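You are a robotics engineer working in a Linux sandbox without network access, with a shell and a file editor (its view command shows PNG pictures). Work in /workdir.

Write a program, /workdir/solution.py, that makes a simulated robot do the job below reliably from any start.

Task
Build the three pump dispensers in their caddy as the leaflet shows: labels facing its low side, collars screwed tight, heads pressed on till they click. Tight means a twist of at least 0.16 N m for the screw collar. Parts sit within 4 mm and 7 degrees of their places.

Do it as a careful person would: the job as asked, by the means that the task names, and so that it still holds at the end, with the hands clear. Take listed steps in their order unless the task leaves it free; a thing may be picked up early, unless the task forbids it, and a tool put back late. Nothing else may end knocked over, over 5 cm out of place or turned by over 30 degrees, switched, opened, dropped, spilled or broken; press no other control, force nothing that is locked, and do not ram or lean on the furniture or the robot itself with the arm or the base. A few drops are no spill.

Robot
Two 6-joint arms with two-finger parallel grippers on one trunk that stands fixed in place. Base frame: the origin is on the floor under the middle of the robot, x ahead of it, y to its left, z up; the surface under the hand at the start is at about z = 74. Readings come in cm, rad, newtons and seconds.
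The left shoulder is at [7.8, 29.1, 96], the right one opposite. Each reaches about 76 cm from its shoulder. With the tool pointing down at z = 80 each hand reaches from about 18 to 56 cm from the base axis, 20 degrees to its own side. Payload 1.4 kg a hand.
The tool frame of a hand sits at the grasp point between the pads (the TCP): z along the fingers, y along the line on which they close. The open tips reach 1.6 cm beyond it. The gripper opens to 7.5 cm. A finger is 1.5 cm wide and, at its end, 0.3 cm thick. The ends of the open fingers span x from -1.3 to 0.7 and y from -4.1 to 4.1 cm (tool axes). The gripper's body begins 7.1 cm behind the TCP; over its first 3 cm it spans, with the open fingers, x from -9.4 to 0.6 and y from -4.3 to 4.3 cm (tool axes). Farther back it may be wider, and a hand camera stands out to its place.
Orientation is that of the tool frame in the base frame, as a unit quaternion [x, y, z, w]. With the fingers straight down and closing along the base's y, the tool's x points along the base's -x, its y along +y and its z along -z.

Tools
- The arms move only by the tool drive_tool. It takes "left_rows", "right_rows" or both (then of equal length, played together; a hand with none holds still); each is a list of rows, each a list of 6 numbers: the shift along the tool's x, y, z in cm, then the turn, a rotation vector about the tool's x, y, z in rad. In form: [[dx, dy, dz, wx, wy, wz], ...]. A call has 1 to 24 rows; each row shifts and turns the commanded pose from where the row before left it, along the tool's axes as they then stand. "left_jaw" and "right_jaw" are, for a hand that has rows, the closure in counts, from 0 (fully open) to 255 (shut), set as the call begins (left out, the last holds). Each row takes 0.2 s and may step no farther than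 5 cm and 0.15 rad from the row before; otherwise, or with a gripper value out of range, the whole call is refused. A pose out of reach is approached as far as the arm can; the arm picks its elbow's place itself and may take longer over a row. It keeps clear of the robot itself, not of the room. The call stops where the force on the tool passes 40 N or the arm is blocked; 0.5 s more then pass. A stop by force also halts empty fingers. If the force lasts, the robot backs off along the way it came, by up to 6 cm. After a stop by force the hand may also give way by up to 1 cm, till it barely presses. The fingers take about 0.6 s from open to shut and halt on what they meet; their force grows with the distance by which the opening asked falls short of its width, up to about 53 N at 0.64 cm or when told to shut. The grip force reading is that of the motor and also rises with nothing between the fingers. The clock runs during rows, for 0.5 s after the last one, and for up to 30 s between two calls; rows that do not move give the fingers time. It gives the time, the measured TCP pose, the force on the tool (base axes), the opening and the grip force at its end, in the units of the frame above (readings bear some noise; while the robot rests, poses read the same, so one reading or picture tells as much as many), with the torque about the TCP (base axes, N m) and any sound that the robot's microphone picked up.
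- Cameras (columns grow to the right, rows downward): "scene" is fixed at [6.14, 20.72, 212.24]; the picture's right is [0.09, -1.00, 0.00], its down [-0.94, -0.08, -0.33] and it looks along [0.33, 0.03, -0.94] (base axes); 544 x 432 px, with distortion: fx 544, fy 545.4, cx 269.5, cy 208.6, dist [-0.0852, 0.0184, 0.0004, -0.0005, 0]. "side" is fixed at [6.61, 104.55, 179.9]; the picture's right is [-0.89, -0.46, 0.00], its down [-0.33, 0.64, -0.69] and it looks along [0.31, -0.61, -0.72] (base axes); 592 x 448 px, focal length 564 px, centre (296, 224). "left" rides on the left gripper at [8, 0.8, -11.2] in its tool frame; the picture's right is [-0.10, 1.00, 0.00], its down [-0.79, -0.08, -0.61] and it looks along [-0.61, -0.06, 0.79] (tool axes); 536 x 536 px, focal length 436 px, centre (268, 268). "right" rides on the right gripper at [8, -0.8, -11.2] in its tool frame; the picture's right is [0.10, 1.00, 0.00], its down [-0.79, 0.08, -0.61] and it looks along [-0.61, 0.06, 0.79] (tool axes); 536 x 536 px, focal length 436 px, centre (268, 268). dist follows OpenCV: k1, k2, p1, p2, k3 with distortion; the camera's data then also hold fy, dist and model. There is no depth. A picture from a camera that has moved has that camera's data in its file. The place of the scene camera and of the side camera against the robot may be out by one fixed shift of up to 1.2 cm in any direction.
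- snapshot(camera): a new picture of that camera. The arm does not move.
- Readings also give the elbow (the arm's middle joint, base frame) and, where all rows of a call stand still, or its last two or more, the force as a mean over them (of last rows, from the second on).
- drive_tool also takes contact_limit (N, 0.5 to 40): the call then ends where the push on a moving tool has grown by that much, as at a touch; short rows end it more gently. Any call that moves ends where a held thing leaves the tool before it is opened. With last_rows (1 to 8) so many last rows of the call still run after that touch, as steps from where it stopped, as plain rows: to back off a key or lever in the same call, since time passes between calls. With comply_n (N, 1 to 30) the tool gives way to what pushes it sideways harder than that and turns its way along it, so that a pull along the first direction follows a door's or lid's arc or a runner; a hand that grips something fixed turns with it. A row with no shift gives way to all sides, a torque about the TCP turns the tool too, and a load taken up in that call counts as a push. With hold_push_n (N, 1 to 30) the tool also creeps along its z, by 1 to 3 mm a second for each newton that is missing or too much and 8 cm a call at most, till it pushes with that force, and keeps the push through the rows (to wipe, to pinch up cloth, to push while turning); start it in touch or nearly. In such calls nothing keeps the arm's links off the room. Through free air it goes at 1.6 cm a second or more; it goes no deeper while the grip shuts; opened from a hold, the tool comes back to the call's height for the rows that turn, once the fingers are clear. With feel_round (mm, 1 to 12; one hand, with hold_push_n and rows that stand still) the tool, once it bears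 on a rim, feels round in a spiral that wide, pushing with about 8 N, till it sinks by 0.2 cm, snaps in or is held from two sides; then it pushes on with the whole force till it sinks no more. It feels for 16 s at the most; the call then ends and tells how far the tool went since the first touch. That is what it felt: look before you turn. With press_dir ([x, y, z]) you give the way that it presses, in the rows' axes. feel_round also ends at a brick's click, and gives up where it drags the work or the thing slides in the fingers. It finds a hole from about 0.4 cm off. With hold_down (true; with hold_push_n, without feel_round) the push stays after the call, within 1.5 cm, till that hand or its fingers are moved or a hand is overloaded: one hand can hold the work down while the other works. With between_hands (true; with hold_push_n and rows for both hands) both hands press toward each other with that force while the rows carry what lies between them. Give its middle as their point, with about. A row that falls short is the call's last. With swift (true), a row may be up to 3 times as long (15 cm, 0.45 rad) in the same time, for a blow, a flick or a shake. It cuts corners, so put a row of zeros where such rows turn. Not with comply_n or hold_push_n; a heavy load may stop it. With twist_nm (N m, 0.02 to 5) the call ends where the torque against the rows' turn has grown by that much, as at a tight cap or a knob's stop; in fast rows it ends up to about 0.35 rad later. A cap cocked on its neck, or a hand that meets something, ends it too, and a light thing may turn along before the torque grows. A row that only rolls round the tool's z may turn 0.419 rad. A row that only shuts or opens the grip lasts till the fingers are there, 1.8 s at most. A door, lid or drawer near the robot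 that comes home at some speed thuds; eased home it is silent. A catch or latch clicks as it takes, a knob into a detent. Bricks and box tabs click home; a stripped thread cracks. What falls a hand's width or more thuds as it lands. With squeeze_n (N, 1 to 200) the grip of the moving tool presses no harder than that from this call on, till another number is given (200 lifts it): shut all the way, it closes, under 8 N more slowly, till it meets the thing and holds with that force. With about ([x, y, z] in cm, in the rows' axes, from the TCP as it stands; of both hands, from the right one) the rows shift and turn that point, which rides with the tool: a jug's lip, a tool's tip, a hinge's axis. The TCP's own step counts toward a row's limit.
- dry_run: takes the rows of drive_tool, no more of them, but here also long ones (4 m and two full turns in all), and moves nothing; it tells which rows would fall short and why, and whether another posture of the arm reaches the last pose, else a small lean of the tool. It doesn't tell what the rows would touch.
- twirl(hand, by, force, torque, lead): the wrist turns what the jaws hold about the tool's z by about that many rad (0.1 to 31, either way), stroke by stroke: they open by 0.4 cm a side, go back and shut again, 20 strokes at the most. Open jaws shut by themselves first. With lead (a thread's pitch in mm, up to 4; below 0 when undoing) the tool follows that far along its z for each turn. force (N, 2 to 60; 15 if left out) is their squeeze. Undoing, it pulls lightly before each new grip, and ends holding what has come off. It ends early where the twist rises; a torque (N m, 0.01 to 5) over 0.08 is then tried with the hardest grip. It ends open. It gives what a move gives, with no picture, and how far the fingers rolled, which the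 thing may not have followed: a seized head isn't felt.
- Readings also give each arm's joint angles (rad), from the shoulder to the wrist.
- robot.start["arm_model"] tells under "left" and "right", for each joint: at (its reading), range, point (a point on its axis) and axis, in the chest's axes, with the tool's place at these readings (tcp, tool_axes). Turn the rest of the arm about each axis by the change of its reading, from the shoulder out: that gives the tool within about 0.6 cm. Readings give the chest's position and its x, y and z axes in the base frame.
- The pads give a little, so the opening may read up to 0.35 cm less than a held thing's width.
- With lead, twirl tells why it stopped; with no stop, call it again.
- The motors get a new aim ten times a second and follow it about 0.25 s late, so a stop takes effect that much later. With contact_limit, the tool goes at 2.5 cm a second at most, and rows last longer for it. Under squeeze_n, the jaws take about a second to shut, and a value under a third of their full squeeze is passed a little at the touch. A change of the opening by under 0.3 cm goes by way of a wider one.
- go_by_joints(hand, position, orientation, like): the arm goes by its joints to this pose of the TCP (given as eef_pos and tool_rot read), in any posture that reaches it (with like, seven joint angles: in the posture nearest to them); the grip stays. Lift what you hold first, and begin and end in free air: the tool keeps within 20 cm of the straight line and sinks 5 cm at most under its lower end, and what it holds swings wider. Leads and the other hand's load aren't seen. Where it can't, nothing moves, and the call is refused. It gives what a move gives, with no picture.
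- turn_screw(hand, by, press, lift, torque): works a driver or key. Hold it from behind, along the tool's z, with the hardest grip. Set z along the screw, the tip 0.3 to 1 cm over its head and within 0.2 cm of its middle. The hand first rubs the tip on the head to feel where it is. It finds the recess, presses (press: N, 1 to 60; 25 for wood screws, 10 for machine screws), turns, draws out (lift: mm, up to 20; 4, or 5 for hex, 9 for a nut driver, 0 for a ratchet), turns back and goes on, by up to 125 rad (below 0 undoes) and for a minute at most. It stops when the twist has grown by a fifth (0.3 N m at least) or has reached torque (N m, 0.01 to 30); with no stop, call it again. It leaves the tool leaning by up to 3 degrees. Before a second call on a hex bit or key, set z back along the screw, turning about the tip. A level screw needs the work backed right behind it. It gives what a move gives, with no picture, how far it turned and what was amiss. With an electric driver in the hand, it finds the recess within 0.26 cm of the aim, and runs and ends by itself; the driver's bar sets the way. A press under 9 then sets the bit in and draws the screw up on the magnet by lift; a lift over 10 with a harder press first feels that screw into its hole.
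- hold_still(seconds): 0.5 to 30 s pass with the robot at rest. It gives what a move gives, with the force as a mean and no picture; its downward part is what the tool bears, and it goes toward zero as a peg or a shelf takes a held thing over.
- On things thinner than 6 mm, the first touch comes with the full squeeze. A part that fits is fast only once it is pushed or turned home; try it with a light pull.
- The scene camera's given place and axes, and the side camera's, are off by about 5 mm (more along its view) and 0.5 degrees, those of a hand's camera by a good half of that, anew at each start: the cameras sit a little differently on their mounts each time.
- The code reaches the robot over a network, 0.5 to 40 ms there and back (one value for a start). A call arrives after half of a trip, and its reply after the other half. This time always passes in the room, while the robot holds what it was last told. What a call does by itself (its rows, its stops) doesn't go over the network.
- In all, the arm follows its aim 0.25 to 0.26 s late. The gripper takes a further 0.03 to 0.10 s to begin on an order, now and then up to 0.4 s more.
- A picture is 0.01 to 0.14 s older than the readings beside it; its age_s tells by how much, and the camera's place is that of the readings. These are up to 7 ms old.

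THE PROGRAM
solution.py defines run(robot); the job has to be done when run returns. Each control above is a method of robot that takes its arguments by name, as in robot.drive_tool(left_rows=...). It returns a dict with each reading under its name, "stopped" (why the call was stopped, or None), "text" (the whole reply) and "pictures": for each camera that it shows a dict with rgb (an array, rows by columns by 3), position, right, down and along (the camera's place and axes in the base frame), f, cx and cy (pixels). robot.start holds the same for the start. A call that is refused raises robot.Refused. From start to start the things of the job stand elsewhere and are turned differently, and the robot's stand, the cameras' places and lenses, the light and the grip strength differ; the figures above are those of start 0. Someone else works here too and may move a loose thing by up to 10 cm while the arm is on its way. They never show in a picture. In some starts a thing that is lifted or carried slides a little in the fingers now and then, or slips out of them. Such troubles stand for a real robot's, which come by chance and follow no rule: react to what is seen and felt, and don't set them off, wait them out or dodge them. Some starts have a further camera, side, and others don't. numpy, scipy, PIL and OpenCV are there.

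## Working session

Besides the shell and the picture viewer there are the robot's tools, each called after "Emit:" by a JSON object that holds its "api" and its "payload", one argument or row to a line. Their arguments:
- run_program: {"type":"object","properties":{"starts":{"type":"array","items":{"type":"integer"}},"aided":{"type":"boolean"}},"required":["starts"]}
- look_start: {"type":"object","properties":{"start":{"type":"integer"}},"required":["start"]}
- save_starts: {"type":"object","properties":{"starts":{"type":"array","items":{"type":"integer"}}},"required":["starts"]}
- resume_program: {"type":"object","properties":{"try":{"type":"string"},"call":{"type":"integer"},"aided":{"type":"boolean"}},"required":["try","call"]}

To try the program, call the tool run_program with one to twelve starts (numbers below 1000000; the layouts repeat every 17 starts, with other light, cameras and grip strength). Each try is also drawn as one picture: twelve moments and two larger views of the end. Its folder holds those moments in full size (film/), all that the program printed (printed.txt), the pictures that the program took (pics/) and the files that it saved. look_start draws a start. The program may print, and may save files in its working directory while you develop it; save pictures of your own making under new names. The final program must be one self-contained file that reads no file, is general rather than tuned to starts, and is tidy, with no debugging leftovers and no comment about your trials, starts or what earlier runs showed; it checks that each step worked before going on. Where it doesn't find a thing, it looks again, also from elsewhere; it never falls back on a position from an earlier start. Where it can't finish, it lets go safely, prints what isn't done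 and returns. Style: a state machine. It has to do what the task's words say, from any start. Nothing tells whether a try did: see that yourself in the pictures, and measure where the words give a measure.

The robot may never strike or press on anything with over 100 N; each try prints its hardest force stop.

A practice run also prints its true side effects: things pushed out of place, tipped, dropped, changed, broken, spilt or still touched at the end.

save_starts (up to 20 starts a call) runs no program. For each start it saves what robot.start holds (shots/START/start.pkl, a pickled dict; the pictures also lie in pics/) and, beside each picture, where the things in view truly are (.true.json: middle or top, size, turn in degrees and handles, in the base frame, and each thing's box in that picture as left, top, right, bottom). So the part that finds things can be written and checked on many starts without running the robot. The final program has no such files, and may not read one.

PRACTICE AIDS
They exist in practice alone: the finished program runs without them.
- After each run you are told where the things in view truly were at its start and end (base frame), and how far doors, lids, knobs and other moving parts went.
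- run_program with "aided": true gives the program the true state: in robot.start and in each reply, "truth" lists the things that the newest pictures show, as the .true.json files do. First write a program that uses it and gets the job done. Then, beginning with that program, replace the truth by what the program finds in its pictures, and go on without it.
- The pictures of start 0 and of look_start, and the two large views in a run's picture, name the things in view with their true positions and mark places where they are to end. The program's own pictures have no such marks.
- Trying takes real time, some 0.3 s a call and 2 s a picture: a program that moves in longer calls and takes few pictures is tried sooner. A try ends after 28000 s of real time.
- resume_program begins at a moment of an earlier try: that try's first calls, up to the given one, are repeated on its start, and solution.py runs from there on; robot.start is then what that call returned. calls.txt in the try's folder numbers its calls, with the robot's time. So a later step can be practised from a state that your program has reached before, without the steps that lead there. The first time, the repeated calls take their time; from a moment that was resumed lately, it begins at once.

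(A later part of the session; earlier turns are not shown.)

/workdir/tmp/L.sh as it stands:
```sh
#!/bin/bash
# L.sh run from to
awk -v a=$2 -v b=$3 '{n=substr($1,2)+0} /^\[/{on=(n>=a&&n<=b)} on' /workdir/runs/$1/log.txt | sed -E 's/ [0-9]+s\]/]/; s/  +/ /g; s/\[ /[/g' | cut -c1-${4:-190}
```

Emit:
{"api": "run_program", "payload": {
  "starts": [18,20,24,25,45,30,51,40,48,50,53,44],
  "aided": true
}}

```text
start 18: the program ran to its end; ended at 1375 s after 909 calls; force stops 0; side effects: none; picture: runs/024_start18/film.png
truly, at the start (base frame, cm): caddy middle [37.5, 29.2, 77.1], turned 178.0 degrees; green bottle middle [42.6, 60.2, 80.1], turned -75.0 degrees; neck seal middle [36.3, 40.5, 74.6], turned 134.0 degrees; pump middle [50.0, -7.0, 82.4], turned -90.0 degrees; brown bottle middle [56.4, 35.5, 80.1], turned 94.0 degrees; neck seal middle [33.5, 12.7, 74.6], turned 144.0 degrees; pump middle [50.0, -13.0, 82.4], turned -90.0 degrees; blue bottle middle [44.4, 45.3, 80.1], turned 42.0 degrees; neck seal middle [24.5, 7.9, 74.6], turned 170.0 degrees; pump middle [50.0, -19.0, 82.4], turned -90.0 degrees; screw collar middle [56.4, 17.3, 75.1], turned 77.0 degrees; pump head middle [43.7, 2.5, 75.1], turned 123.0 degrees; screw collar middle [25.2, -6.1, 75.1], turned 161.0 degrees; pump head middle [25.3, -17.8, 75.1], turned -175.0 degrees; screw collar middle [40.5, 11.4, 75.1], turned -94.0 degrees; pump head middle [39.8, -19.6, 75.1], turned 78.0 degrees
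truly, at the end (base frame, cm): caddy middle [37.5, 29.2, 77.1], turned 178.0 degrees; green bottle middle [45.3, 29.0, 81.3], turned 176.0 degrees; pump middle [45.3, 29.0, 84.3], turned -8.0 degrees; brown bottle middle [37.5, 29.3, 81.3], turned 178.0 degrees; pump middle [37.5, 29.3, 84.3], turned -24.0 degrees; blue bottle middle [29.7, 29.6, 81.3], turned 0.0 degrees; pump middle [29.7, 29.5, 84.3], turned 45.0 degrees; screw collar middle [29.7, 29.6, 87.3], turned 31.0 degrees; pump head middle [45.4, 30.6, 91.8], turned 179.0 degrees; screw collar middle [37.5, 29.3, 87.3], turned -143.0 degrees; pump head middle [37.5, 30.9, 91.8], turned 178.0 degrees; screw collar middle [45.3, 29.0, 87.3], turned -98.0 degrees; pump head middle [29.9, 31.1, 91.8], turned 175.0 degrees
('[909]', 'All three dispensers are built.') setbacks 3

start 20: the program ran to its end; ended at 1331 s after 875 calls; force stops 0; side effects: none; picture: runs/024_start20/film.png
truly, at the start (base frame, cm): caddy middle [50.9, 15.8, 77.1], turned 80.0 degrees; green bottle middle [47.0, 50.6, 80.1], turned -33.0 degrees; neck seal middle [42.0, 31.1, 74.6], turned -104.0 degrees; pump middle [55.0, -12.0, 82.4], turned -90.0 degrees; brown bottle middle [36.8, 40.7, 80.1], turned 117.0 degrees; neck seal middle [56.7, 34.0, 74.6], turned 98.0 degrees; pump middle [55.0, -18.0, 82.4], turned -90.0 degrees; blue bottle middle [66.1, 47.5, 80.1], turned 113.0 degrees; neck seal middle [29.2, -3.7, 74.6], turned -63.0 degrees; pump middle [55.0, -24.0, 82.4], turned -90.0 degrees; screw collar middle [60.9, 14.9, 75.1], turned 97.0 degrees; pump head middle [33.1, -21.0, 75.1], turned 98.0 degrees; screw collar middle [46.4, -1.2, 75.1], turned -37.0 degrees; pump head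 middle [41.4, -13.5, 75.1], turned -146.0 degrees; screw collar middle [36.0, -39.2, 75.1], turned -133.0 degrees; pump head middle [32.4, 16.6, 75.1], turned -57.0 degrees
truly, at the end (base frame, cm): caddy middle [50.9, 15.8, 77.1], turned 80.0 degrees; green bottle middle [49.4, 8.0, 81.3], turned -99.0 degrees; pump middle [50.9, 15.7, 84.3], turned -32.0 degrees; brown bottle middle [50.9, 15.7, 81.3], turned 80.0 degrees; pump middle [49.4, 8.0, 84.3], turned -59.0 degrees; blue bottle middle [52.2, 23.5, 81.3], turned 79.0 degrees; pump middle [52.2, 23.5, 84.3], turned -96.0 degrees; screw collar middle [49.4, 8.0, 87.3], turned 135.0 degrees; pump head middle [52.4, 15.4, 91.9], turned 80.0 degrees; screw collar middle [50.9, 15.7, 87.3], turned -4.0 degrees; pump head middle [53.8, 23.2, 91.7], turned 79.0 degrees; screw collar middle [52.2, 23.5, 87.3], turned 45.0 degrees; pump head middle [51.0, 7.8, 91.7], turned 82.0 degrees
('[875]', 'All three dispensers are built.') setbacks 0

start 24: the program ran to its end; ended at 1324 s after 878 calls; force stops 0; side effects: none; picture: runs/024_start24/film.png
truly, at the start (base frame, cm): caddy middle [38.8, 32.6, 77.1], turned 178.0 degrees; green bottle middle [62.6, 51.0, 80.1], turned -173.0 degrees; neck seal middle [40.6, 66.0, 74.6], turned 50.0 degrees; pump middle [50.0, 3.0, 82.4], turned -90.0 degrees; brown bottle middle [30.1, 42.5, 80.1], turned 106.0 degrees; neck seal middle [40.1, 11.7, 74.6], turned 155.0 degrees; pump middle [50.0, -3.0, 82.4], turned -90.0 degrees; blue bottle middle [38.2, 47.9, 80.1], turned -166.0 degrees; neck seal middle [28.8, 56.6, 74.6], turned 102.0 degrees; pump middle [50.0, -9.0, 82.4], turned -90.0 degrees; screw collar middle [36.5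, 23.0, 75.1], turned 36.0 degrees; pump head middle [36.5, 16.7, 75.1], turned -79.0 degrees; screw collar middle [33.2, -13.1, 75.1], turned 53.0 degrees; pump head middle [29.1, 20.0, 75.1], turned 14.0 degrees; screw collar middle [23.1, -10.4, 75.1], turned 113.0 degrees; pump head middle [61.2, -2.3, 75.1], turned 19.0 degrees
truly, at the end (base frame, cm): caddy middle [38.8, 32.7, 77.1], turned 178.0 degrees; green bottle middle [46.6, 32.4, 81.3], turned 177.0 degrees; pump middle [30.9, 33.0, 84.3], turned -156.0 degrees; brown bottle middle [38.8, 32.6, 81.3], turned 179.0 degrees; blue bottle middle [30.9, 33.0, 81.3], turned 177.0 degrees; pump middle [38.9, 32.6, 84.3], turned -84.0 degrees; screw collar middle [38.8, 32.6, 87.3], turned -17.0 degrees; pump head middle [38.9, 34.1, 91.8], turned 180.0 degrees; screw collar middle [46.6, 32.4, 87.3], turned 101.0 degrees; pump head middle [30.9, 34.6, 91.7], turned 178.0 degrees; screw collar middle [30.9, 33.0, 87.3], turned 121.0 degrees; pump head middle [46.7, 34.0, 91.8], turned 177.0 degrees
('[878]', 'All three dispensers are built.') setbacks 3

start 25: the program ran to its end; ended at 1076 s after 623 calls; force stops 0; side effects: none; picture: runs/024_start25/film.png
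truly, at the start (base frame, cm): caddy middle [59.7, 35.4, 77.1], turned -45.0 degrees; green bottle middle [34.4, 53.4, 80.1], turned 160.0 degrees; neck seal middle [52.0, 20.5, 74.6], turned -43.0 degrees; pump middle [60.0, -7.0, 82.4], turned -90.0 degrees; brown bottle middle [39.8, 44.3, 80.1], turned 86.0 degrees; neck seal middle [46.0, 19.2, 74.6], turned -108.0 degrees; pump middle [60.0, -13.0, 82.4], turned -90.0 degrees; blue bottle middle [34.9, 26.6, 80.1], turned -36.0 degrees; neck seal middle [35.1, 16.4, 74.6], turned 64.0 degrees; pump middle [60.0, -19.0, 82.4], turned -90.0 degrees; screw collar middle [51.9, 13.5, 75.1], turned 174.0 degrees; pump head middle [47.9, 3.3, 75.1], turned 11.0 degrees; screw collar middle [34.4, -21.9, 75.1], turned 54.0 degrees; pump head middle [49.3, -25.8, 75.1], turned -127.0 degrees; screw collar middle [41.0, -8.6, 75.1], turned -71.0 degrees; pump head middle [35.4, 7.1, 75.1], turned 106.0 degrees
truly, at the end (base frame, cm): caddy middle [59.7, 35.4, 77.1], turned -45.0 degrees; green bottle middle [54.1, 41.1, 81.3], turned 135.0 degrees; neck seal middle [43.5, 37.9, 75.0], turned -100.0 degrees; pump middle [54.1, 41.2, 84.3], turned -25.0 degrees; brown bottle middle [59.7, 35.4, 81.3], turned 135.0 degrees; neck seal middle [65.2, 29.8, 87.2], turned -72.0 degrees; pump middle [59.8, 35.4, 83.8], turned 19.0 degrees; blue bottle middle [65.2, 29.8, 81.3], turned -46.0 degrees; neck seal middle [54.1, 41.1, 87.2], turned 130.0 degrees; pump middle [60.0, -19.0, 82.4], turned -90.0 degrees; screw collar middle [51.9, 13.5, 75.1], turned 174.0 degrees; pump head middle [47.9, 3.3, 75.1], turned 11.0 degrees; screw collar middle [34.4, -21.9, 75.1], turned 54.0 degrees; pump head middle [49.3, -25.8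, 75.1], turned -127.0 degrees; screw collar middle [41.0, -8.6, 75.1], turned -71.0 degrees; pump head middle [35.4, 7.1, 75.1], turned 106.0 degrees
('[623]', 'Not done: pump of the brown bottle, pump of the blue bottle, collar of the green bottle, collar of the brown bottle, collar of the blue bot setbacks 14

start 45: the program ran to its end; ended at 1206 s after 812 calls; force stops 0; side effects: none; picture: runs/024_start45/film.png
truly, at the start (base frame, cm): caddy middle [47.1, 17.4, 77.1], turned -93.0 degrees; green bottle middle [45.4, 35.4, 80.1], turned 34.0 degrees; neck seal middle [27.2, 26.3, 74.6], turned -97.0 degrees; pump middle [55.0, -2.0, 82.4], turned -90.0 degrees; brown bottle middle [56.1, 48.0, 80.1], turned -80.0 degrees; neck seal middle [47.5, 42.2, 74.6], turned -8.0 degrees; pump middle [55.0, -8.0, 82.4], turned -90.0 degrees; blue bottle middle [69.7, 61.5, 80.1], turned -61.0 degrees; neck seal middle [35.2, 25.9, 74.6], turned -54.0 degrees; pump middle [55.0, -14.0, 82.4], turned -90.0 degrees; screw collar middle [35.5, 20.8, 75.1], turned -83.0 degrees; pump head middle [60.2, 12.7, 75.1], turned 91.0 degrees; screw collar middle [31.9, -11.5, 75.1], turned 153.0 degrees; pump head middle [30.2, 19.7, 75.1], turned -178.0 degrees; screw collar middle [32.9, -17.8, 75.1], turned -46.0 degrees; pump head middle [41.2, 0.4, 75.1], turned 39.0 degrees
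truly, at the end (base frame, cm): caddy middle [47.1, 17.4, 77.1], turned -94.0 degrees; green bottle middle [47.5, 25.3, 81.3], turned 87.0 degrees; pump middle [47.4, 25.3, 84.3], turned -46.0 degrees; brown bottle middle [47.2, 17.4, 81.3], turned -93.0 degrees; pump middle [47.2, 17.4, 84.3], turned -124.0 degrees; blue bottle middle [46.5, 9.5, 81.3], turned -92.0 degrees; pump middle [46.5, 9.5, 84.3], turned -108.0 degrees; screw collar middle [47.5, 25.3, 87.3], turned -53.0 degrees; pump head middle [45.6, 17.5, 91.8], turned -93.0 degrees; screw collar middle [47.2, 17.4, 87.3], turned -177.0 degrees; pump head middle [45.8, 25.4, 91.8], turned -93.0 degrees; screw collar middle [46.5, 9.5, 87.3], turned -28.0 degrees; pump head middle [45.0, 9.6, 91.8], turned -95.0 degrees
('[812]', 'All three dispensers are built.') setbacks 0

start 30: the program ran to its end; ended at 708 s after 308 calls; force stops 0; side effects: none; picture: runs/024_start30/film.png
truly, at the start (base frame, cm): caddy middle [25.8, 52.1, 77.1], turned -43.0 degrees; green bottle middle [27.9, 69.2, 80.1], turned -34.0 degrees; neck seal middle [19.6, 70.5, 74.6], turned -99.0 degrees; pump middle [50.9, 41.0, 82.4], turned -45.0 degrees; brown bottle middle [6.9, 66.1, 80.1], turned -17.0 degrees; neck seal middle [-2.6, 62.6, 74.6], turned 20.0 degrees; pump middle [55.2, 36.8, 82.4], turned -45.0 degrees; blue bottle middle [8.7, 76.0, 80.1], turned 48.0 degrees; neck seal middle [23.5, 32.4, 74.6], turned 45.0 degrees; pump middle [59.4, 32.5, 82.4], turned -45.0 degrees; screw collar middle [41.7, 45.7, 75.1], turned -102.0 degrees; pump head middle [26.6, 26.1, 75.1], turned 86.0 degrees; screw collar middle [44.0, 30.8, 75.1], turned 154.0 degrees; pump head middle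 [32.5, 57.4, 75.1], turned 15.0 degrees; screw collar middle [48.0, 20.5, 75.1], turned -141.0 degrees; pump head middle [20.8, 41.3, 75.1], turned -97.0 degrees
truly, at the end (base frame, cm): caddy middle [25.8, 52.1, 77.1], turned -43.0 degrees; green bottle middle [20.0, 57.4, 81.3], turned -43.0 degrees; neck seal middle [19.6, 70.5, 74.6], turned -99.0 degrees; pump middle [50.9, 41.0, 82.4], turned -45.0 degrees; brown bottle middle [6.9, 66.1, 80.1], turned -17.0 degrees; neck seal middle [-2.6, 62.6, 74.6], turned 20.0 degrees; pump middle [55.2, 36.8, 82.4], turned -45.0 degrees; blue bottle middle [8.7, 76.0, 80.1], turned 48.0 degrees; neck seal middle [23.5, 32.4, 74.6], turned 45.0 degrees; pump middle [59.4, 32.5, 82.4], turned -45.0 degrees; screw collar middle [41.7, 45.7, 75.1], turned -102.0 degrees; pump head middle [26.6, 26.1, 75.1], turned 86.0 degrees; screw collar middle [44.0, 30.8, 75.1], turned 154.0 degrees; pump head middle [37.2, 51.2, 75.1], turned 22.0 degrees; screw collar middle [48.0, 20.5, 75.1], turned -141.0 degrees; pump head middle [42.5, 56.9, 75.1], turned 32.0 degrees
('[308]', 'Not done: brown bottle, blue bottle, seal of the green bottle, seal of the brown bottle, seal of the blue bottle, pump of the green bottle, setbacks 14

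start 51: the program ran to its end; ended at 1544 s after 1035 calls; force stops 0; side effects: none; picture: runs/024_start51/film.png
truly, at the start (base frame, cm): caddy middle [48.7, 34.2, 77.1], turned -79.0 degrees; green bottle middle [30.2, 61.0, 80.1], turned 173.0 degrees; neck seal middle [46.3, 18.4, 74.6], turned 168.0 degrees; pump middle [55.0, 3.0, 82.4], turned -90.0 degrees; brown bottle middle [34.9, 36.6, 80.1], turned 158.0 degrees; neck seal middle [27.3, 41.0, 74.6], turned 30.0 degrees; pump middle [55.0, -3.0, 82.4], turned -90.0 degrees; blue bottle middle [38.8, 54.4, 80.1], turned -159.0 degrees; neck seal middle [60.2, 37.8, 74.6], turned -15.0 degrees; pump middle [55.0, -9.0, 82.4], turned -90.0 degrees; screw collar middle [46.7, 7.9, 75.1], turned 164.0 degrees; pump head middle [47.1, -0.3, 75.1], turned -174.0 degrees; screw collar middle [73.3, -4.6, 75.1], turned 174.0 degrees; pump head middle [30.4, -3.0, 75.1], turned 32.0 degrees; screw collar middle [41.0, -4.7, 75.1], turned -4.0 degrees; pump head middle [34.7, -14.9, 75.1], turned 149.0 degrees
truly, at the end (base frame, cm): caddy middle [48.7, 34.2, 77.1], turned -79.0 degrees; green bottle middle [47.1, 41.9, 81.3], turned 99.0 degrees; brown bottle middle [48.7, 34.1, 81.3], turned -80.0 degrees; pump middle [48.6, 34.1, 84.3], turned -29.0 degrees; blue bottle middle [50.3, 26.5, 81.3], turned 102.0 degrees; pump middle [50.2, 26.5, 84.3], turned -129.0 degrees; screw collar middle [50.3, 26.5, 87.3], turned 164.0 degrees; pump head middle [47.1, 33.8, 91.8], turned -80.0 degrees; screw collar middle [48.7, 34.1, 87.3], turned -173.0 degrees; pump head middle [48.7, 26.2, 91.9], turned -78.0 degrees; screw collar middle [47.1, 41.9, 87.3], turned -19.0 degrees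; pump head middle [45.5, 41.7, 91.8], turned -78.0 degrees
('[1035]', 'All three dispensers are built.') setbacks 0

start 40: the program ran to its end; ended at 1605 s after 1021 calls; force stops 0; side effects: none; picture: runs/024_start40/film.png
truly, at the start (base frame, cm): caddy middle [46.1, 44.3, 77.1], turned 90.0 degrees; green bottle middle [26.8, 62.3, 80.1], turned -54.0 degrees; neck seal middle [31.2, 44.6, 74.6], turned 133.0 degrees; pump middle [50.0, 23.0, 82.4], turned -90.0 degrees; brown bottle middle [32.9, 76.2, 80.1], turned 133.0 degrees; neck seal middle [39.6, 92.9, 74.6], turned -27.0 degrees; pump middle [50.0, 17.0, 82.4], turned -90.0 degrees; blue bottle middle [57.2, 87.0, 80.1], turned 96.0 degrees; neck seal middle [41.1, 60.9, 74.6], turned 116.0 degrees; pump middle [50.0, 11.0, 82.4], turned -90.0 degrees; screw collar middle [31.0, 13.5, 75.1], turned -151.0 degrees; pump head middle [33.9, 22.8, 75.1], turned 113.0 degrees; screw collar middle [54.1, 5.2, 75.1], turned -35.0 degrees; pump head middle [28.1, 37.3, 75.1], turned 104.0 degrees; screw collar middle [25.8, 30.4, 75.1], turned -52.0 degrees; pump head middle [42.0, 24.1, 75.1], turned -62.0 degrees
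truly, at the end (base frame, cm): caddy middle [46.1, 44.3, 77.1], turned 90.0 degrees; green bottle middle [46.0, 36.4, 81.3], turned -90.0 degrees; pump middle [46.0, 52.1, 84.3], turned -130.0 degrees; brown bottle middle [46.3, 44.3, 81.3], turned 90.0 degrees; pump middle [46.2, 44.4, 84.3], turned -81.0 degrees; blue bottle middle [46.0, 52.0, 81.3], turned 89.0 degrees; pump middle [46.0, 36.5, 84.3], turned -83.0 degrees; screw collar middle [46.3, 44.3, 87.3], turned -154.0 degrees; pump head middle [47.6, 36.5, 91.7], turned 90.0 degrees; screw collar middle [46.0, 52.0, 87.3], turned -120.0 degrees; pump head middle [47.8, 44.4, 91.8], turned 90.0 degrees; screw collar middle [46.0, 36.4, 87.3], turned -168.0 degrees; pump head middle [47.5, 52.1, 91.7], turned 91.0 degrees
('[1021]', 'All three dispensers are built.') setbacks 0

start 48: the program ran to its end; ended at 1623 s after 987 calls; force stops 0; side effects: none; picture: runs/024_start48/film.png
truly, at the start (base frame, cm): caddy middle [32.4, 27.7, 77.1], turned -58.0 degrees; green bottle middle [59.5, 22.8, 80.1], turned -47.0 degrees; neck seal middle [30.8, 52.3, 74.6], turned 13.0 degrees; pump middle [55.0, -2.0, 82.4], turned -90.0 degrees; brown bottle middle [42.4, 52.3, 80.1], turned 65.0 degrees; neck seal middle [48.4, 34.4, 74.6], turned 27.0 degrees; pump middle [55.0, -8.0, 82.4], turned -90.0 degrees; blue bottle middle [48.8, 22.0, 80.1], turned 10.0 degrees; neck seal middle [54.1, 32.3, 74.6], turned 76.0 degrees; pump middle [55.0, -14.0, 82.4], turned -90.0 degrees; screw collar middle [35.7, 10.9, 75.1], turned -138.0 degrees; pump head middle [54.5, 12.6, 75.1], turned -176.0 degrees; screw collar middle [31.0, -13.0, 75.1], turned -163.0 degrees; pump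 head middle [74.2, -11.1, 75.1], turned -72.0 degrees; screw collar middle [40.5, -0.4, 75.1], turned 119.0 degrees; pump head middle [31.0, 2.0, 75.1], turned -146.0 degrees
truly, at the end (base frame, cm): caddy middle [32.4, 27.7, 77.1], turned -58.0 degrees; green bottle middle [28.1, 34.4, 81.3], turned -59.0 degrees; pump middle [28.1, 34.4, 84.3], turned -18.0 degrees; brown bottle middle [32.4, 27.9, 81.3], turned -57.0 degrees; pump middle [32.4, 27.9, 84.3], turned -114.0 degrees; blue bottle middle [36.6, 21.0, 81.3], turned -58.0 degrees; pump middle [36.6, 21.0, 84.3], turned 13.0 degrees; screw collar middle [28.1, 34.4, 87.3], turned -78.0 degrees; pump head middle [31.1, 27.0, 91.8], turned -57.0 degrees; screw collar middle [36.6, 21.0, 87.3], turned -173.0 degrees; pump head middle [35.3, 20.2, 91.8], turned -58.0 degrees; screw collar middle [32.4, 27.9, 87.3], turned 110.0 degrees; pump head middle [26.8, 33.5, 91.8], turned -57.0 degrees
('[987]', 'All three dispensers are built.') setbacks 1

start 50: the program ran to its end; ended at 1469 s after 955 calls; force stops 0; side effects: none; picture: runs/024_start50/film.png
truly, at the start (base frame, cm): caddy middle [39.6, 32.4, 77.1], turned 0.0 degrees; green bottle middle [39.3, 61.2, 80.1], turned -115.0 degrees; neck seal middle [31.2, 50.4, 74.6], turned 97.0 degrees; pump middle [55.0, 8.0, 82.4], turned -90.0 degrees; brown bottle middle [60.0, 48.6, 80.1], turned 10.0 degrees; neck seal middle [48.4, 52.3, 74.6], turned -96.0 degrees; pump middle [55.0, 2.0, 82.4], turned -90.0 degrees; blue bottle middle [36.9, 43.3, 80.1], turned 108.0 degrees; neck seal middle [29.9, 40.4, 74.6], turned 77.0 degrees; pump middle [55.0, -4.0, 82.4], turned -90.0 degrees; screw collar middle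 [36.7, 2.2, 75.1], turned 86.0 degrees; pump head middle [52.8, 40.0, 75.1], turned 73.0 degrees; screw collar middle [67.5, -1.6, 75.1], turned 39.0 degrees; pump head middle [53.8, -18.1, 75.1], turned -108.0 degrees; screw collar middle [26.1, -3.7, 75.1], turned -34.0 degrees; pump head middle [47.9, 3.3, 75.1], turned -176.0 degrees
truly, at the end (base frame, cm): caddy middle [39.6, 32.4, 77.1], turned 0.0 degrees; green bottle middle [31.7, 32.5, 81.3], turned -180.0 degrees; pump middle [31.6, 32.5, 84.3], turned -122.0 degrees; brown bottle middle [39.6, 32.5, 81.3], turned 0.0 degrees; pump middle [39.6, 32.5, 84.3], turned -110.0 degrees; blue bottle middle [47.5, 32.5, 81.3], turned -180.0 degrees; pump middle [47.5, 32.6, 84.3], turned 41.0 degrees; screw collar middle [39.6, 32.5, 87.3], turned -128.0 degrees; pump head middle [31.7, 31.0, 91.8], turned 0.0 degrees; screw collar middle [47.5, 32.5, 87.3], turned 93.0 degrees; pump head middle [39.6, 30.9, 91.8], turned 0.0 degrees; screw collar middle [31.7, 32.5, 87.3], turned 26.0 degrees; pump head middle [47.5, 31.0, 91.8], turned -1.0 degrees
('[955]', 'All three dispensers are built.') setbacks 1

start 53: the program ran to its end; ended at 1318 s after 875 calls; force stops 0; side effects: none; picture: runs/024_start53/film.png
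truly, at the start (base frame, cm): caddy middle [51.1, 9.0, 77.1], turned -89.0 degrees; green bottle middle [50.0, 39.4, 80.1], turned -93.0 degrees; neck seal middle [55.8, 44.1, 74.6], turned -18.0 degrees; pump middle [55.0, -12.0, 82.4], turned -90.0 degrees; brown bottle middle [31.0, 48.4, 80.1], turned 78.0 degrees; neck seal middle [32.8, -10.7, 74.6], turned -19.0 degrees; pump middle [55.0, -18.0, 82.4], turned -90.0 degrees; blue bottle middle [29.5, 36.6, 80.1], turned -24.0 degrees; neck seal middle [32.1, 14.3, 74.6], turned 61.0 degrees; pump middle [55.0, -24.0, 82.4], turned -90.0 degrees; screw collar middle [36.6, 8.8, 75.1], turned -125.0 degrees; pump head middle [39.2, 23.0, 75.1], turned 79.0 degrees; screw collar middle [59.4, 1.4, 75.1], turned -138.0 degrees; pump head middle [25.3, 13.3, 75.1], turned -179.0 degrees; screw collar middle [41.5, -3.1, 75.1], turned -123.0 degrees; pump head middle [42.4, -13.1, 75.1], turned -85.0 degrees
truly, at the end (base frame, cm): caddy middle [51.2, 9.0, 77.1], turned -88.0 degrees; green bottle middle [51.0, 16.8, 81.3], turned -91.0 degrees; pump middle [50.9, 16.8, 84.3], turned -133.0 degrees; brown bottle middle [51.2, 9.0, 81.3], turned 89.0 degrees; pump middle [51.3, 1.2, 84.3], turned -97.0 degrees; blue bottle middle [51.4, 1.1, 81.3], turned -93.0 degrees; pump middle [51.2, 9.1, 84.3], turned -34.0 degrees; screw collar middle [51.0, 16.8, 87.3], turned -78.0 degrees; pump head middle [49.7, 1.1, 91.8], turned -90.0 degrees; screw collar middle [51.4, 1.1, 87.3], turned -65.0 degrees; pump head middle [49.4, 16.8, 91.8], turned -88.0 degrees; screw collar middle [51.2, 9.0, 87.3], turned 176.0 degrees; pump head middle [49.6, 9.0, 91.8], turned -89.0 degrees
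('[875]', 'All three dispensers are built.') setbacks 1

start 44: the program ran to its end; ended at 514 s after 290 calls; force stops 4, the hardest at 40 N; side effects: pd caddy is still touched; picture: runs/024_start44/film.png
truly, at the start (base frame, cm): caddy middle [35.5, 35.9, 77.1], turned 91.0 degrees; green bottle middle [53.9, 71.3, 80.1], turned 178.0 degrees; neck seal middle [58.4, 43.7, 74.6], turned 19.0 degrees; pump middle [50.0, 3.0, 82.4], turned -90.0 degrees; brown bottle middle [31.8, 67.6, 80.1], turned 77.0 degrees; neck seal middle [24.3, 33.5, 74.6], turned -116.0 degrees; pump middle [50.0, -3.0, 82.4], turned -90.0 degrees; blue bottle middle [51.0, 59.5, 80.1], turned 174.0 degrees; neck seal middle [33.0, 7.7, 74.6], turned 150.0 degrees; pump middle [50.0, -9.0, 82.4], turned -90.0 degrees; screw collar middle [33.9, 18.9, 75.1], turned 57.0 degrees; pump head middle [54.2, 27.6, 75.1], turned 54.0 degrees; screw collar middle [40.4, -14.5, 75.1], turned -34.0 degrees; pump head middle [19.2, 30.8, 75.1], turned -8.0 degrees; screw collar middle [55.6, 20.2, 75.1], turned -175.0 degrees; pump head middle [41.0, 18.0, 75.1], turned 15.0 degrees
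truly, at the end (base frame, cm): caddy middle [35.3, 36.0, 77.1], turned 90.0 degrees; green bottle middle [35.3, 28.1, 81.3], turned 92.0 degrees; neck seal middle [58.4, 43.7, 74.6], turned 19.0 degrees; pump middle [50.0, 3.0, 82.4], turned -90.0 degrees; brown bottle middle [35.2, 35.9, 81.3], turned -90.0 degrees; neck seal middle [24.3, 33.5, 74.6], turned -116.0 degrees; pump middle [50.0, -3.0, 82.4], turned -90.0 degrees; blue bottle middle [35.2, 43.8, 81.3], turned 95.0 degrees; neck seal middle [33.0, 7.7, 74.6], turned 150.0 degrees; pump middle [50.0, -9.0, 82.4], turned -90.0 degrees; screw collar middle [33.9, 18.9, 75.1], turned 57.0 degrees; pump head middle [54.2, 27.6, 75.1], turned 54.0 degrees; screw collar middle [40.4, -14.5, 75.1], turned -34.0 degrees; pump head middle [19.2, 30.8, 75.1], turned -8.0 degrees; screw collar middle [55.6, 20.2, 75.1], turned -175.0 degrees; leaflet middle [74.6, 29.8, 87.3], turned -88.0 degrees
('[290]', 'Not done: seal of the green bottle, seal of the brown bottle, seal of the blue bottle, pump of the green bottle, pump of the brown bottle,  setbacks 14
```

```bash
cd /workdir; for s in 18 24 25 48 50 53 44; do echo "#### $s"; grep "PRINT\|TEXT" runs/024_start$s/log.txt | cut -c1-170 | head -26; done
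```

```text
#### 18
[21 61s] PRINT green bottle: got no clear view of the head
[683 1724s] TEXT None ['heard: snap']
[717 1792s] TEXT None ['heard: snap']
[743 1831s] TEXT stopped in row 10 (left hand): the held thing left the tool; the commanded pose is now the measured one ['heard: thud', 'stopped in row 10 (left hand): t
[743 1831s] PRINT head of the blue bottle: the head slipped out of the left hand
[780 1904s] TEXT stopped in row 7 (left hand): the held thing left the tool; the commanded pose is now the measured one ['stopped in row 7 (left hand): the held thing lef
[780 1904s] PRINT head of the blue bottle: the head slipped out of the left hand
[835 2087s] TEXT None ['heard: snap']
[909 2304s] PRINT All three dispensers are built.
#### 24
[73 161s] PRINT green bottle: the green does not sit in its place
[236 478s] TEXT stopped in row 17 (left hand): the held thing left the tool; the commanded pose is now the measured one ['heard: thud', 'stopped in row 17 (left hand): th
[236 478s] PRINT pump of the green bottle: the pump slipped out of the left hand
[368 797s] PRINT pump of the blue bottle: got no clear view of the pump
[784 1927s] TEXT None ['heard: snap']
[813 2004s] TEXT None ['heard: snap']
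[873 2228s] TEXT None ['heard: snap']
[878 2239s] PRINT All three dispensers are built.
#### 25
[265 590s] PRINT pump of the brown bottle: it missed its way in
[286 660s] PRINT pump of the brown bottle: it missed its way in
[288 665s] TEXT None ['heard: thud']
[304 726s] PRINT pump of the brown bottle: got no clear view of the seal
[336 807s] PRINT pump of the brown bottle: the pump does not sit in its place
[366 891s] PRINT pump of the brown bottle: got no clear view of the seal
[396 963s] PRINT pump of the brown bottle: the pump does not sit in its place
[426 1044s] PRINT pump of the brown bottle: got no clear view of the seal
[454 1113s] PRINT pump of the brown bottle: the pump does not sit in its place
[480 1188s] PRINT pump of the brown bottle: got no clear view of the seal
[508 1265s] PRINT pump of the brown bottle: the pump does not sit in its place
[535 1340s] PRINT pump of the brown bottle: got no clear view of the seal
[567 1439s] PRINT pump of the brown bottle: the pump does not sit in its place
[593 1493s] PRINT pump of the brown bottle: got no clear view of the seal
[623 1562s] PRINT pump of the brown bottle: the pump does not sit in its place
[623 1562s] PRINT Not done: pump of the brown bottle, pump of the blue bottle, collar of the green bottle, collar of the brown bottle, collar of the blue bottle, head of 
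#### 48
[196 638s] PRINT green bottle: got no clear view of the head
[887 2378s] TEXT None ['heard: snap']
[919 2443s] TEXT None ['heard: snap']
[979 2558s] TEXT None ['heard: snap']
[987 2572s] PRINT All three dispensers are built.
#### 50
[432 1028s] PRINT pump of the blue bottle: it missed its way in
[828 2247s] TEXT None ['heard: snap']
[890 2382s] TEXT None ['heard: snap']
[947 2476s] TEXT None ['heard: snap']
[955 2488s] PRINT All three dispensers are built.
#### 53
[616 1559s] PRINT collar of the blue bottle: it caught on the rim
[773 2019s] TEXT None ['heard: snap']
[811 2160s] TEXT None ['heard: snap']
[869 2338s] TEXT None ['heard: snap']
[875 2351s] PRINT All three dispensers are built.
#### 44
[112 237s] PRINT blue bottle: it missed its way in
[165 395s] PRINT seal of the green bottle: the left arm is held back
[175 428s] PRINT seal of the green bottle: the left arm is held back
[188 478s] PRINT seal of the green bottle: the left arm is held back
[201 514s] PRINT seal of the green bottle: the left arm is held back
[208 545s] TEXT stopped in row 2 (left hand): the force on the tool passed its limit at 40 N (the readings are from after the stop); the commanded pose is now the measure
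[208 545s] PRINT seal of the green bottle: the left arm was stopped: stopped in row 2 (left hand): the force on the tool passed its limit at 40 N (the readings are from a
[222 582s] PRINT seal of the green bottle: the left arm is held back
[231 619s] PRINT seal of the green bottle: the left arm is held back
[238 642s] TEXT stopped in row 2 (left hand): the force on the tool passed its limit at 40 N (the readings are from after the stop); the commanded pose is now the measure
[238 642s] PRINT seal of the green bottle: the left arm was stopped: stopped in row 2 (left hand): the force on the tool passed its limit at 40 N (the readings are from a
[249 681s] PRINT seal of the green bottle: the left arm is held back
[256 715s] TEXT stopped in row 3 (left hand): the force on the tool passed its limit at 40 N (the readings are from after the stop); the commanded pose is now the measure
[256 715s] PRINT seal of the green bottle: the left arm was stopped: stopped in row 3 (left hand): the force on the tool passed its limit at 40 N (the readings are from a
[269 759s] PRINT seal of the green bottle: the left arm is held back
[276 797s] TEXT stopped in row 3 (left hand): the force on the tool passed its limit at 40 N (the readings are from after the stop); the commanded pose is now the measure
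[276 797s] PRINT seal of the green bottle: the left arm was stopped: stopped in row 3 (left hand): the force on the tool passed its limit at 40 N (the readings are from a
[290 834s] PRINT seal of the green bottle: the left arm is held back
[290 834s] PRINT Not done: seal of the green bottle, seal of the brown bottle, seal of the blue bottle, pump of the green bottle, pump of the brown bottle, pump of the bl
```

```bash
cd /workdir; tmp/L.sh 024_start25 238 305 200 | grep -v "END\|look s[ci]"
```

```text
[238] == approach pump of the brown bottle left cost 4.01 tilt 65 pump [60.81 -13.5 86. ] 
[239] jaws (3.8899999999999997,) 3.85 0.0
[241] look left 0.1s fin0.99 fin0.99 rac1.00 pum0.63 pum0.71
[241] pump true [60. -13. 82.4] yaw -90.0 tilt 0 err [0.85 -0.49 0. ] dyaw -0.0 lean 0.6 Q0.71/1.17 
[241] == grasp pump of the brown bottle 
[242] settle 0 calls err 0.60 [-0.17 -0.03 -0.09]
[243] look left 0.1s fin0.99 fin0.99 rac0.99 pum0.80 pum0.94
[243] pump true [60. -13. 82.4] yaw -90.0 tilt 0 err [0.85 -0.5 -0. ] dyaw -0.0 lean 0.5 Q0.94/1.72 
[244] settle 0 calls err 0.55 [-0.04 -0.06 0.03]
[245] jaws (0, 45) 1.35 46.5
[247] look left 0.1s pum0.82
[247] pump true [59.8 -12.8 93. ] yaw -91.0 tilt 2 err [1.11 -0.57 -0.03] dyaw -0.0 lean 1.3 Q0.82/2.11 inhand [0.17 -0. 0.11] [0. 0.1 -0.1]
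[247] == align pump of the brown bottle 
[249] look left 0.1s gre1.00 blu0.83 sea1.00 cad0.98 bro0.76 pum0.84
[249] pump true [51.7 31.4 88.3] yaw -74.0 tilt 42 err [0.58 -0.29 0.33] dyaw -0.0 lean 48.3 Q0.84/2.11 inhand [0.18 -0. 0.11] [0. 0. -0.2]
[249] brown true [59.6 35.4 81.3] yaw 134.0 tilt 0 err [0.88 -0.41 -0.01] dyaw -0.1 lean 0.1
[251] look left 0.1s pum0.84
[251] pump true [60.3 35.7 98.1] yaw 8.0 tilt 6 err [0.66 -1.11 -0.15] dyaw -0.0 lean 1.3 Q0.84/2.11 inhand [0.18 -0.01 0.11] [0. -0. -0.2]
[251] brown true [59.6 35.4 81.3] yaw 134.0 tilt 0 err [0.88 -0.41 -0.01] dyaw -0.1 lean 0.1
[253] look left 0.1s pum0.82
[253] pump true [60.1 36.1 96.2] yaw 10.0 tilt 6 err [0.58 -1.06 -0.09] dyaw 0.0 lean 0.6 Q0.82/2.11 inhand [0.18 -0.01 0.11] [0. -0. -0.2]
[253] brown true [59.6 35.4 81.3] yaw 134.0 tilt 0 err [0.88 -0.41 -0.01] dyaw -0.1 lean 0.1
[253] == inspect pump of the brown bottle 
[256] look right 0.2s fin1.00 fin0.99 gre0.78 blu0.94 sea0.93 sea1.00 cad0.76 bro0.66 pum0.89 pum0.58
[256] pump true [60. 36. 96.3] yaw 10.0 tilt 6 err [0.69 -0.98 -0.07] dyaw -0.0 lean 1.0 Q0.89/0.77 inhand [0.17 -0.01 0.11] [0.3 -0.2 -0.2]
[256] brown true [59.6 35.4 81.3] yaw 134.0 tilt 0 err [0.76 -0.44 -0.01] dyaw -0.1 lean 0.1
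[258] == thread pump of the brown bottle 
[261] settle 3 calls err 0.97 [-0.02 0.07 0.13]
[262] st F [1.0, -0.1, 2.0] M [0.02, 0.04, 0.0] lag [9 23 6 2 1 16] open 1.37 off 0.62 8.53 
[263] look left 0.1s pum0.91
[263] pump true [59.9 36.5 92.8] yaw 10.0 tilt 7 err [0.66 -1.02 -0.07] dyaw -0.0 lean 2.3 Q0.91/2.11 inhand [0.18 -0. 0.13] [-0.4 -1.4 -0.2]
[263] brown true [59.6 35.4 81.3] yaw 134.0 tilt 0 err [0.75 -0.43 -0.01] dyaw -0.1 lean 0.1
[264] st F [0.5, 1.1, 0.5] M [0.16, -0.11, 0.01] lag [2 23 27 3 -40 -6] open 1.37 off 1.23 5.15 
[265] look left 0.1s pum0.87 pum0.80
[265] pump true [60.4 36.4 89.5] yaw 10.0 tilt 7 err [0.58 -0.81 -0.11] dyaw -0.0 lean 2.8 Q0.87/1.88 inhand [0.18 -0. 0.13] [-0.4 -1.5 -0.2]
[265] brown true [59.1 35. 81.6] yaw 135.0 tilt 9 err [1.27 -0.03 -0.31] dyaw -1.1 lean 0.1
[265] PRINT pump of the brown bottle: it missed its way in
[265] pump true [60.4 36.4 89.5] yaw 10.0 tilt 7 err [0.58 -0.81 -0.11] dyaw -0.0 lean 2.8
[265] == recover pump of the brown bottle 
[267] == choose pump of the brown bottle 
[267] == align pump of the brown bottle 
[267] == check_seal pump of the brown bottle 
[269] look left 0.1s gre0.76 blu0.86 sea1.00 cad0.98 bro0.70 col0.92 pum0.96
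[269] pump true [49.6 31. 93.5] yaw -74.0 tilt 42 err [0.7 -0.4 0.15] dyaw 0.0 lean 46.6 Q0.96/2.10 inhand [0.18 -0. 0.13] [-0.4 -1.7 -0.2]
[269] brown true [59.7 35.6 81.3] yaw 135.0 tilt 0 err [0.73 -0.53 -0.01] dyaw -0.3 lean 0.1
[269] == align pump of the brown bottle 
[271] look left 0.1s blu0.83 sea0.94 cad0.97 bro0.93 pum0.96
[271] pump true [53.6 29.4 89.2] yaw -56.0 tilt 40 err [0.68 -0.52 0.17] dyaw 0.0 lean 44.7 Q0.96/2.10 inhand [0.18 -0. 0.12] [-0.5 -1.8 -0.2]
[271] brown true [59.7 35.6 81.3] yaw 135.0 tilt 0 err [0.89 -0.54 -0.01] dyaw 0.4 lean 0.1
[273] look left 0.0s pum0.86
[273] pump true [59.5 35.8 98.9] yaw 10.0 tilt 4 err [0.71 -0.98 -0.1 ] dyaw 0.0 lean 1.4 Q0.86/2.10 inhand [0.18 -0. 0.12] [-0.5 -1.8 -0.2]
[273] brown true [59.7 35.6 81.3] yaw 135.0 tilt 0 err [0.89 -0.54 -0.01] dyaw 0.4 lean 0.1
[275] look left 0.1s pum0.90
[275] pump true [59.9 35.9 96. ] yaw 10.0 tilt 4 err [0.7 -0.96 -0.21] dyaw -0.0 lean 0.3 Q0.90/2.10 inhand [0.19 -0. 0.12] [-0.6 -1.8 -0.2]
[275] brown true [59.7 35.6 81.3] yaw 135.0 tilt 0 err [0.89 -0.54 -0.01] dyaw 0.4 lean 0.1
[275] == inspect pump of the brown bottle 
[278] look right 0.2s fin0.99 fin0.99 gre0.76 blu0.96 sea0.95 sea1.00 cad0.73 bro0.63 pum0.76 pum0.54
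[278] pump true [59.9 35.8 95.8] yaw 10.0 tilt 4 err [0.73 -1.03 -0.17] dyaw -0.0 lean 0.2 Q0.76/0.87 inhand [0.19 -0. 0.12] [-0.5 -1.8 -0.2]
[278] brown true [59.7 35.6 81.3] yaw 135.0 tilt 0 err [0.8 -0.53 -0. ] dyaw 0.3 lean 0.1
[280] == thread pump of the brown bottle 
[282] settle 2 calls err 1.13 [0.03 0.05 -0.11]
[283] st F [1.8, -0.8, 1.1] M [0.03, 0.06, 0.04] lag [-5 -5 18 -19 -17 4] open 1.37 off 0.12 9.28 
[284] look left 0.1s pum0.92
[284] pump true [59.9 35.9 93.7] yaw 10.0 tilt 5 err [0.64 -0.93 -0.18] dyaw -0.0 lean 2.2 Q0.92/2.10 inhand [0.19 0. 0.14] [-0.9 -2.9 -0.2]
[284] brown true [59.4 35.2 81.5] yaw 134.0 tilt 5 err [1.09 -0.12 -0.2 ] dyaw 1.3 lean 0.1
[285] st F [0.5, 1.1, 0.6] M [0.05, -0.04, 0.0] lag [0 27 19 14 -28 2] open 1.37 off 1.51 4.96 
[286] look left 0.1s pum0.80 pum0.90
[286] pump true [60.8 36.4 89.3] yaw 11.0 tilt 7 err [0.64 -0.83 -0.12] dyaw -0.0 lean 3.4 Q0.80/1.84 inhand [0.19 0. 0.14] [-0.9 -2.8 -0.2]
[286] brown true [59.2 35. 81.6] yaw 135.0 tilt 9 err [1.28 0.08 -0.3 ] dyaw 0.3 lean 0.1
[286] PRINT pump of the brown bottle: it missed its way in
[286] pump true [60.8 36.4 89.3] yaw 11.0 tilt 7 err [0.64 -0.83 -0.12] dyaw -0.0 lean 3.4
[286] == recover pump of the brown bottle 
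[288] TEXT None ['heard: thud']
[288] == choose pump of the brown bottle 
[288] == align pump of the brown bottle 
[288] == check_seal pump of the brown bottle 
[290] look left 0.1s gre0.93 blu0.69 bro0.90 pum0.93
[290] pump true [51. 28.8 90.2] yaw 18.0 tilt 17 err [0.69 -0.82 -0.03] dyaw -0.0 lean 21.3 Q0.93/1.59 inhand [0.19 0. 0.14] [-0.9 -2.7 -0.2]
[290] brown true [59.7 35.4 81.3] yaw 135.0 tilt 0 err [0.75 -0.45 -0. ] dyaw 0.1 lean 0.1
[293] look left 0.2s blu0.64 sea1.00 cad0.86 bro0.98 rac0.94 col1.00 hea1.00 hea1.00 pum0.70 pum0.87 pum0.95
[293] pump true [48.6 37.9 91.5] yaw -105.0 tilt 29 err [0.6 -0.23 0.09] dyaw 0.0 lean 33.7 Q0.87/2.10 inhand [0.19 0. 0.13] [-0.9 -2.7 -0.2]
[293] brown true [59.7 35.4 81.3] yaw 135.0 tilt 0 err [0.73 -0.48 0. ] dyaw 0.2 lean 0.1
[295] look left 0.1s blu0.75 bro0.85 pum0.84
[295] pump true [49.7 28.5 87.8] yaw -50.0 tilt 6 err [0.38 -0.54 0.01] dyaw 0.0 lean 10.6 Q0.84/2.10 inhand [0.19 0. 0.13] [-0.9 -2.7 -0.2]
[295] brown true [59.7 35.4 81.3] yaw 135.0 tilt 0 err [0.74 -0.49 0. ] dyaw 0.2 lean 0.1
[299] look right 0.6s fin0.99 gre0.81 blu0.90 sea1.00 cad0.84 bro0.71 pum0.78 pum0.69
[299] pump true [49.6 28.4 87.8] yaw -50.0 tilt 6 err [0.89 -0.45 -0.04] dyaw 0.0 lean 5.8 Q0.78/2.17 inhand [0.23 0.01 0.28] [-1.5 -7.2 -0.2]
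[299] brown true [59.7 35.4 81.3] yaw 135.0 tilt 0 err [0.75 -0.49 0. ] dyaw 0.2 lean 0.1
[304] look left 0.3s gre1.00 blu0.46 sea0.89 cad0.90 bro0.93 rac0.93 col1.00 hea1.00 pum0.65 pum0.85 pum0.77
[304] pump true [48.1 38.4 89.2] yaw -103.0 tilt 18 err [0.78 -0.51 -0.09] dyaw 0.0 lean 18.3 Q0.85/2.09 inhand [0.14 -0. 0.23] [-0.4 -7. -0.2]
[304] brown true [59.7 35.4 81.3] yaw 135.0 tilt 0 err [0.77 -0.49 0. ] dyaw 0.2 lean 0.1
[304] PRINT pump of the brown bottle: got no clear view of the seal
[304] pump true [48.1 38.4 89.2] yaw -103.0 tilt 18 err [0.78 -0.51 -0.09] dyaw 0.0 lean 18.3
[304] == recover pump of the brown bottle 
[304] == choose pump of the brown bottle 
[304] == align pump of the brown bottle 
```

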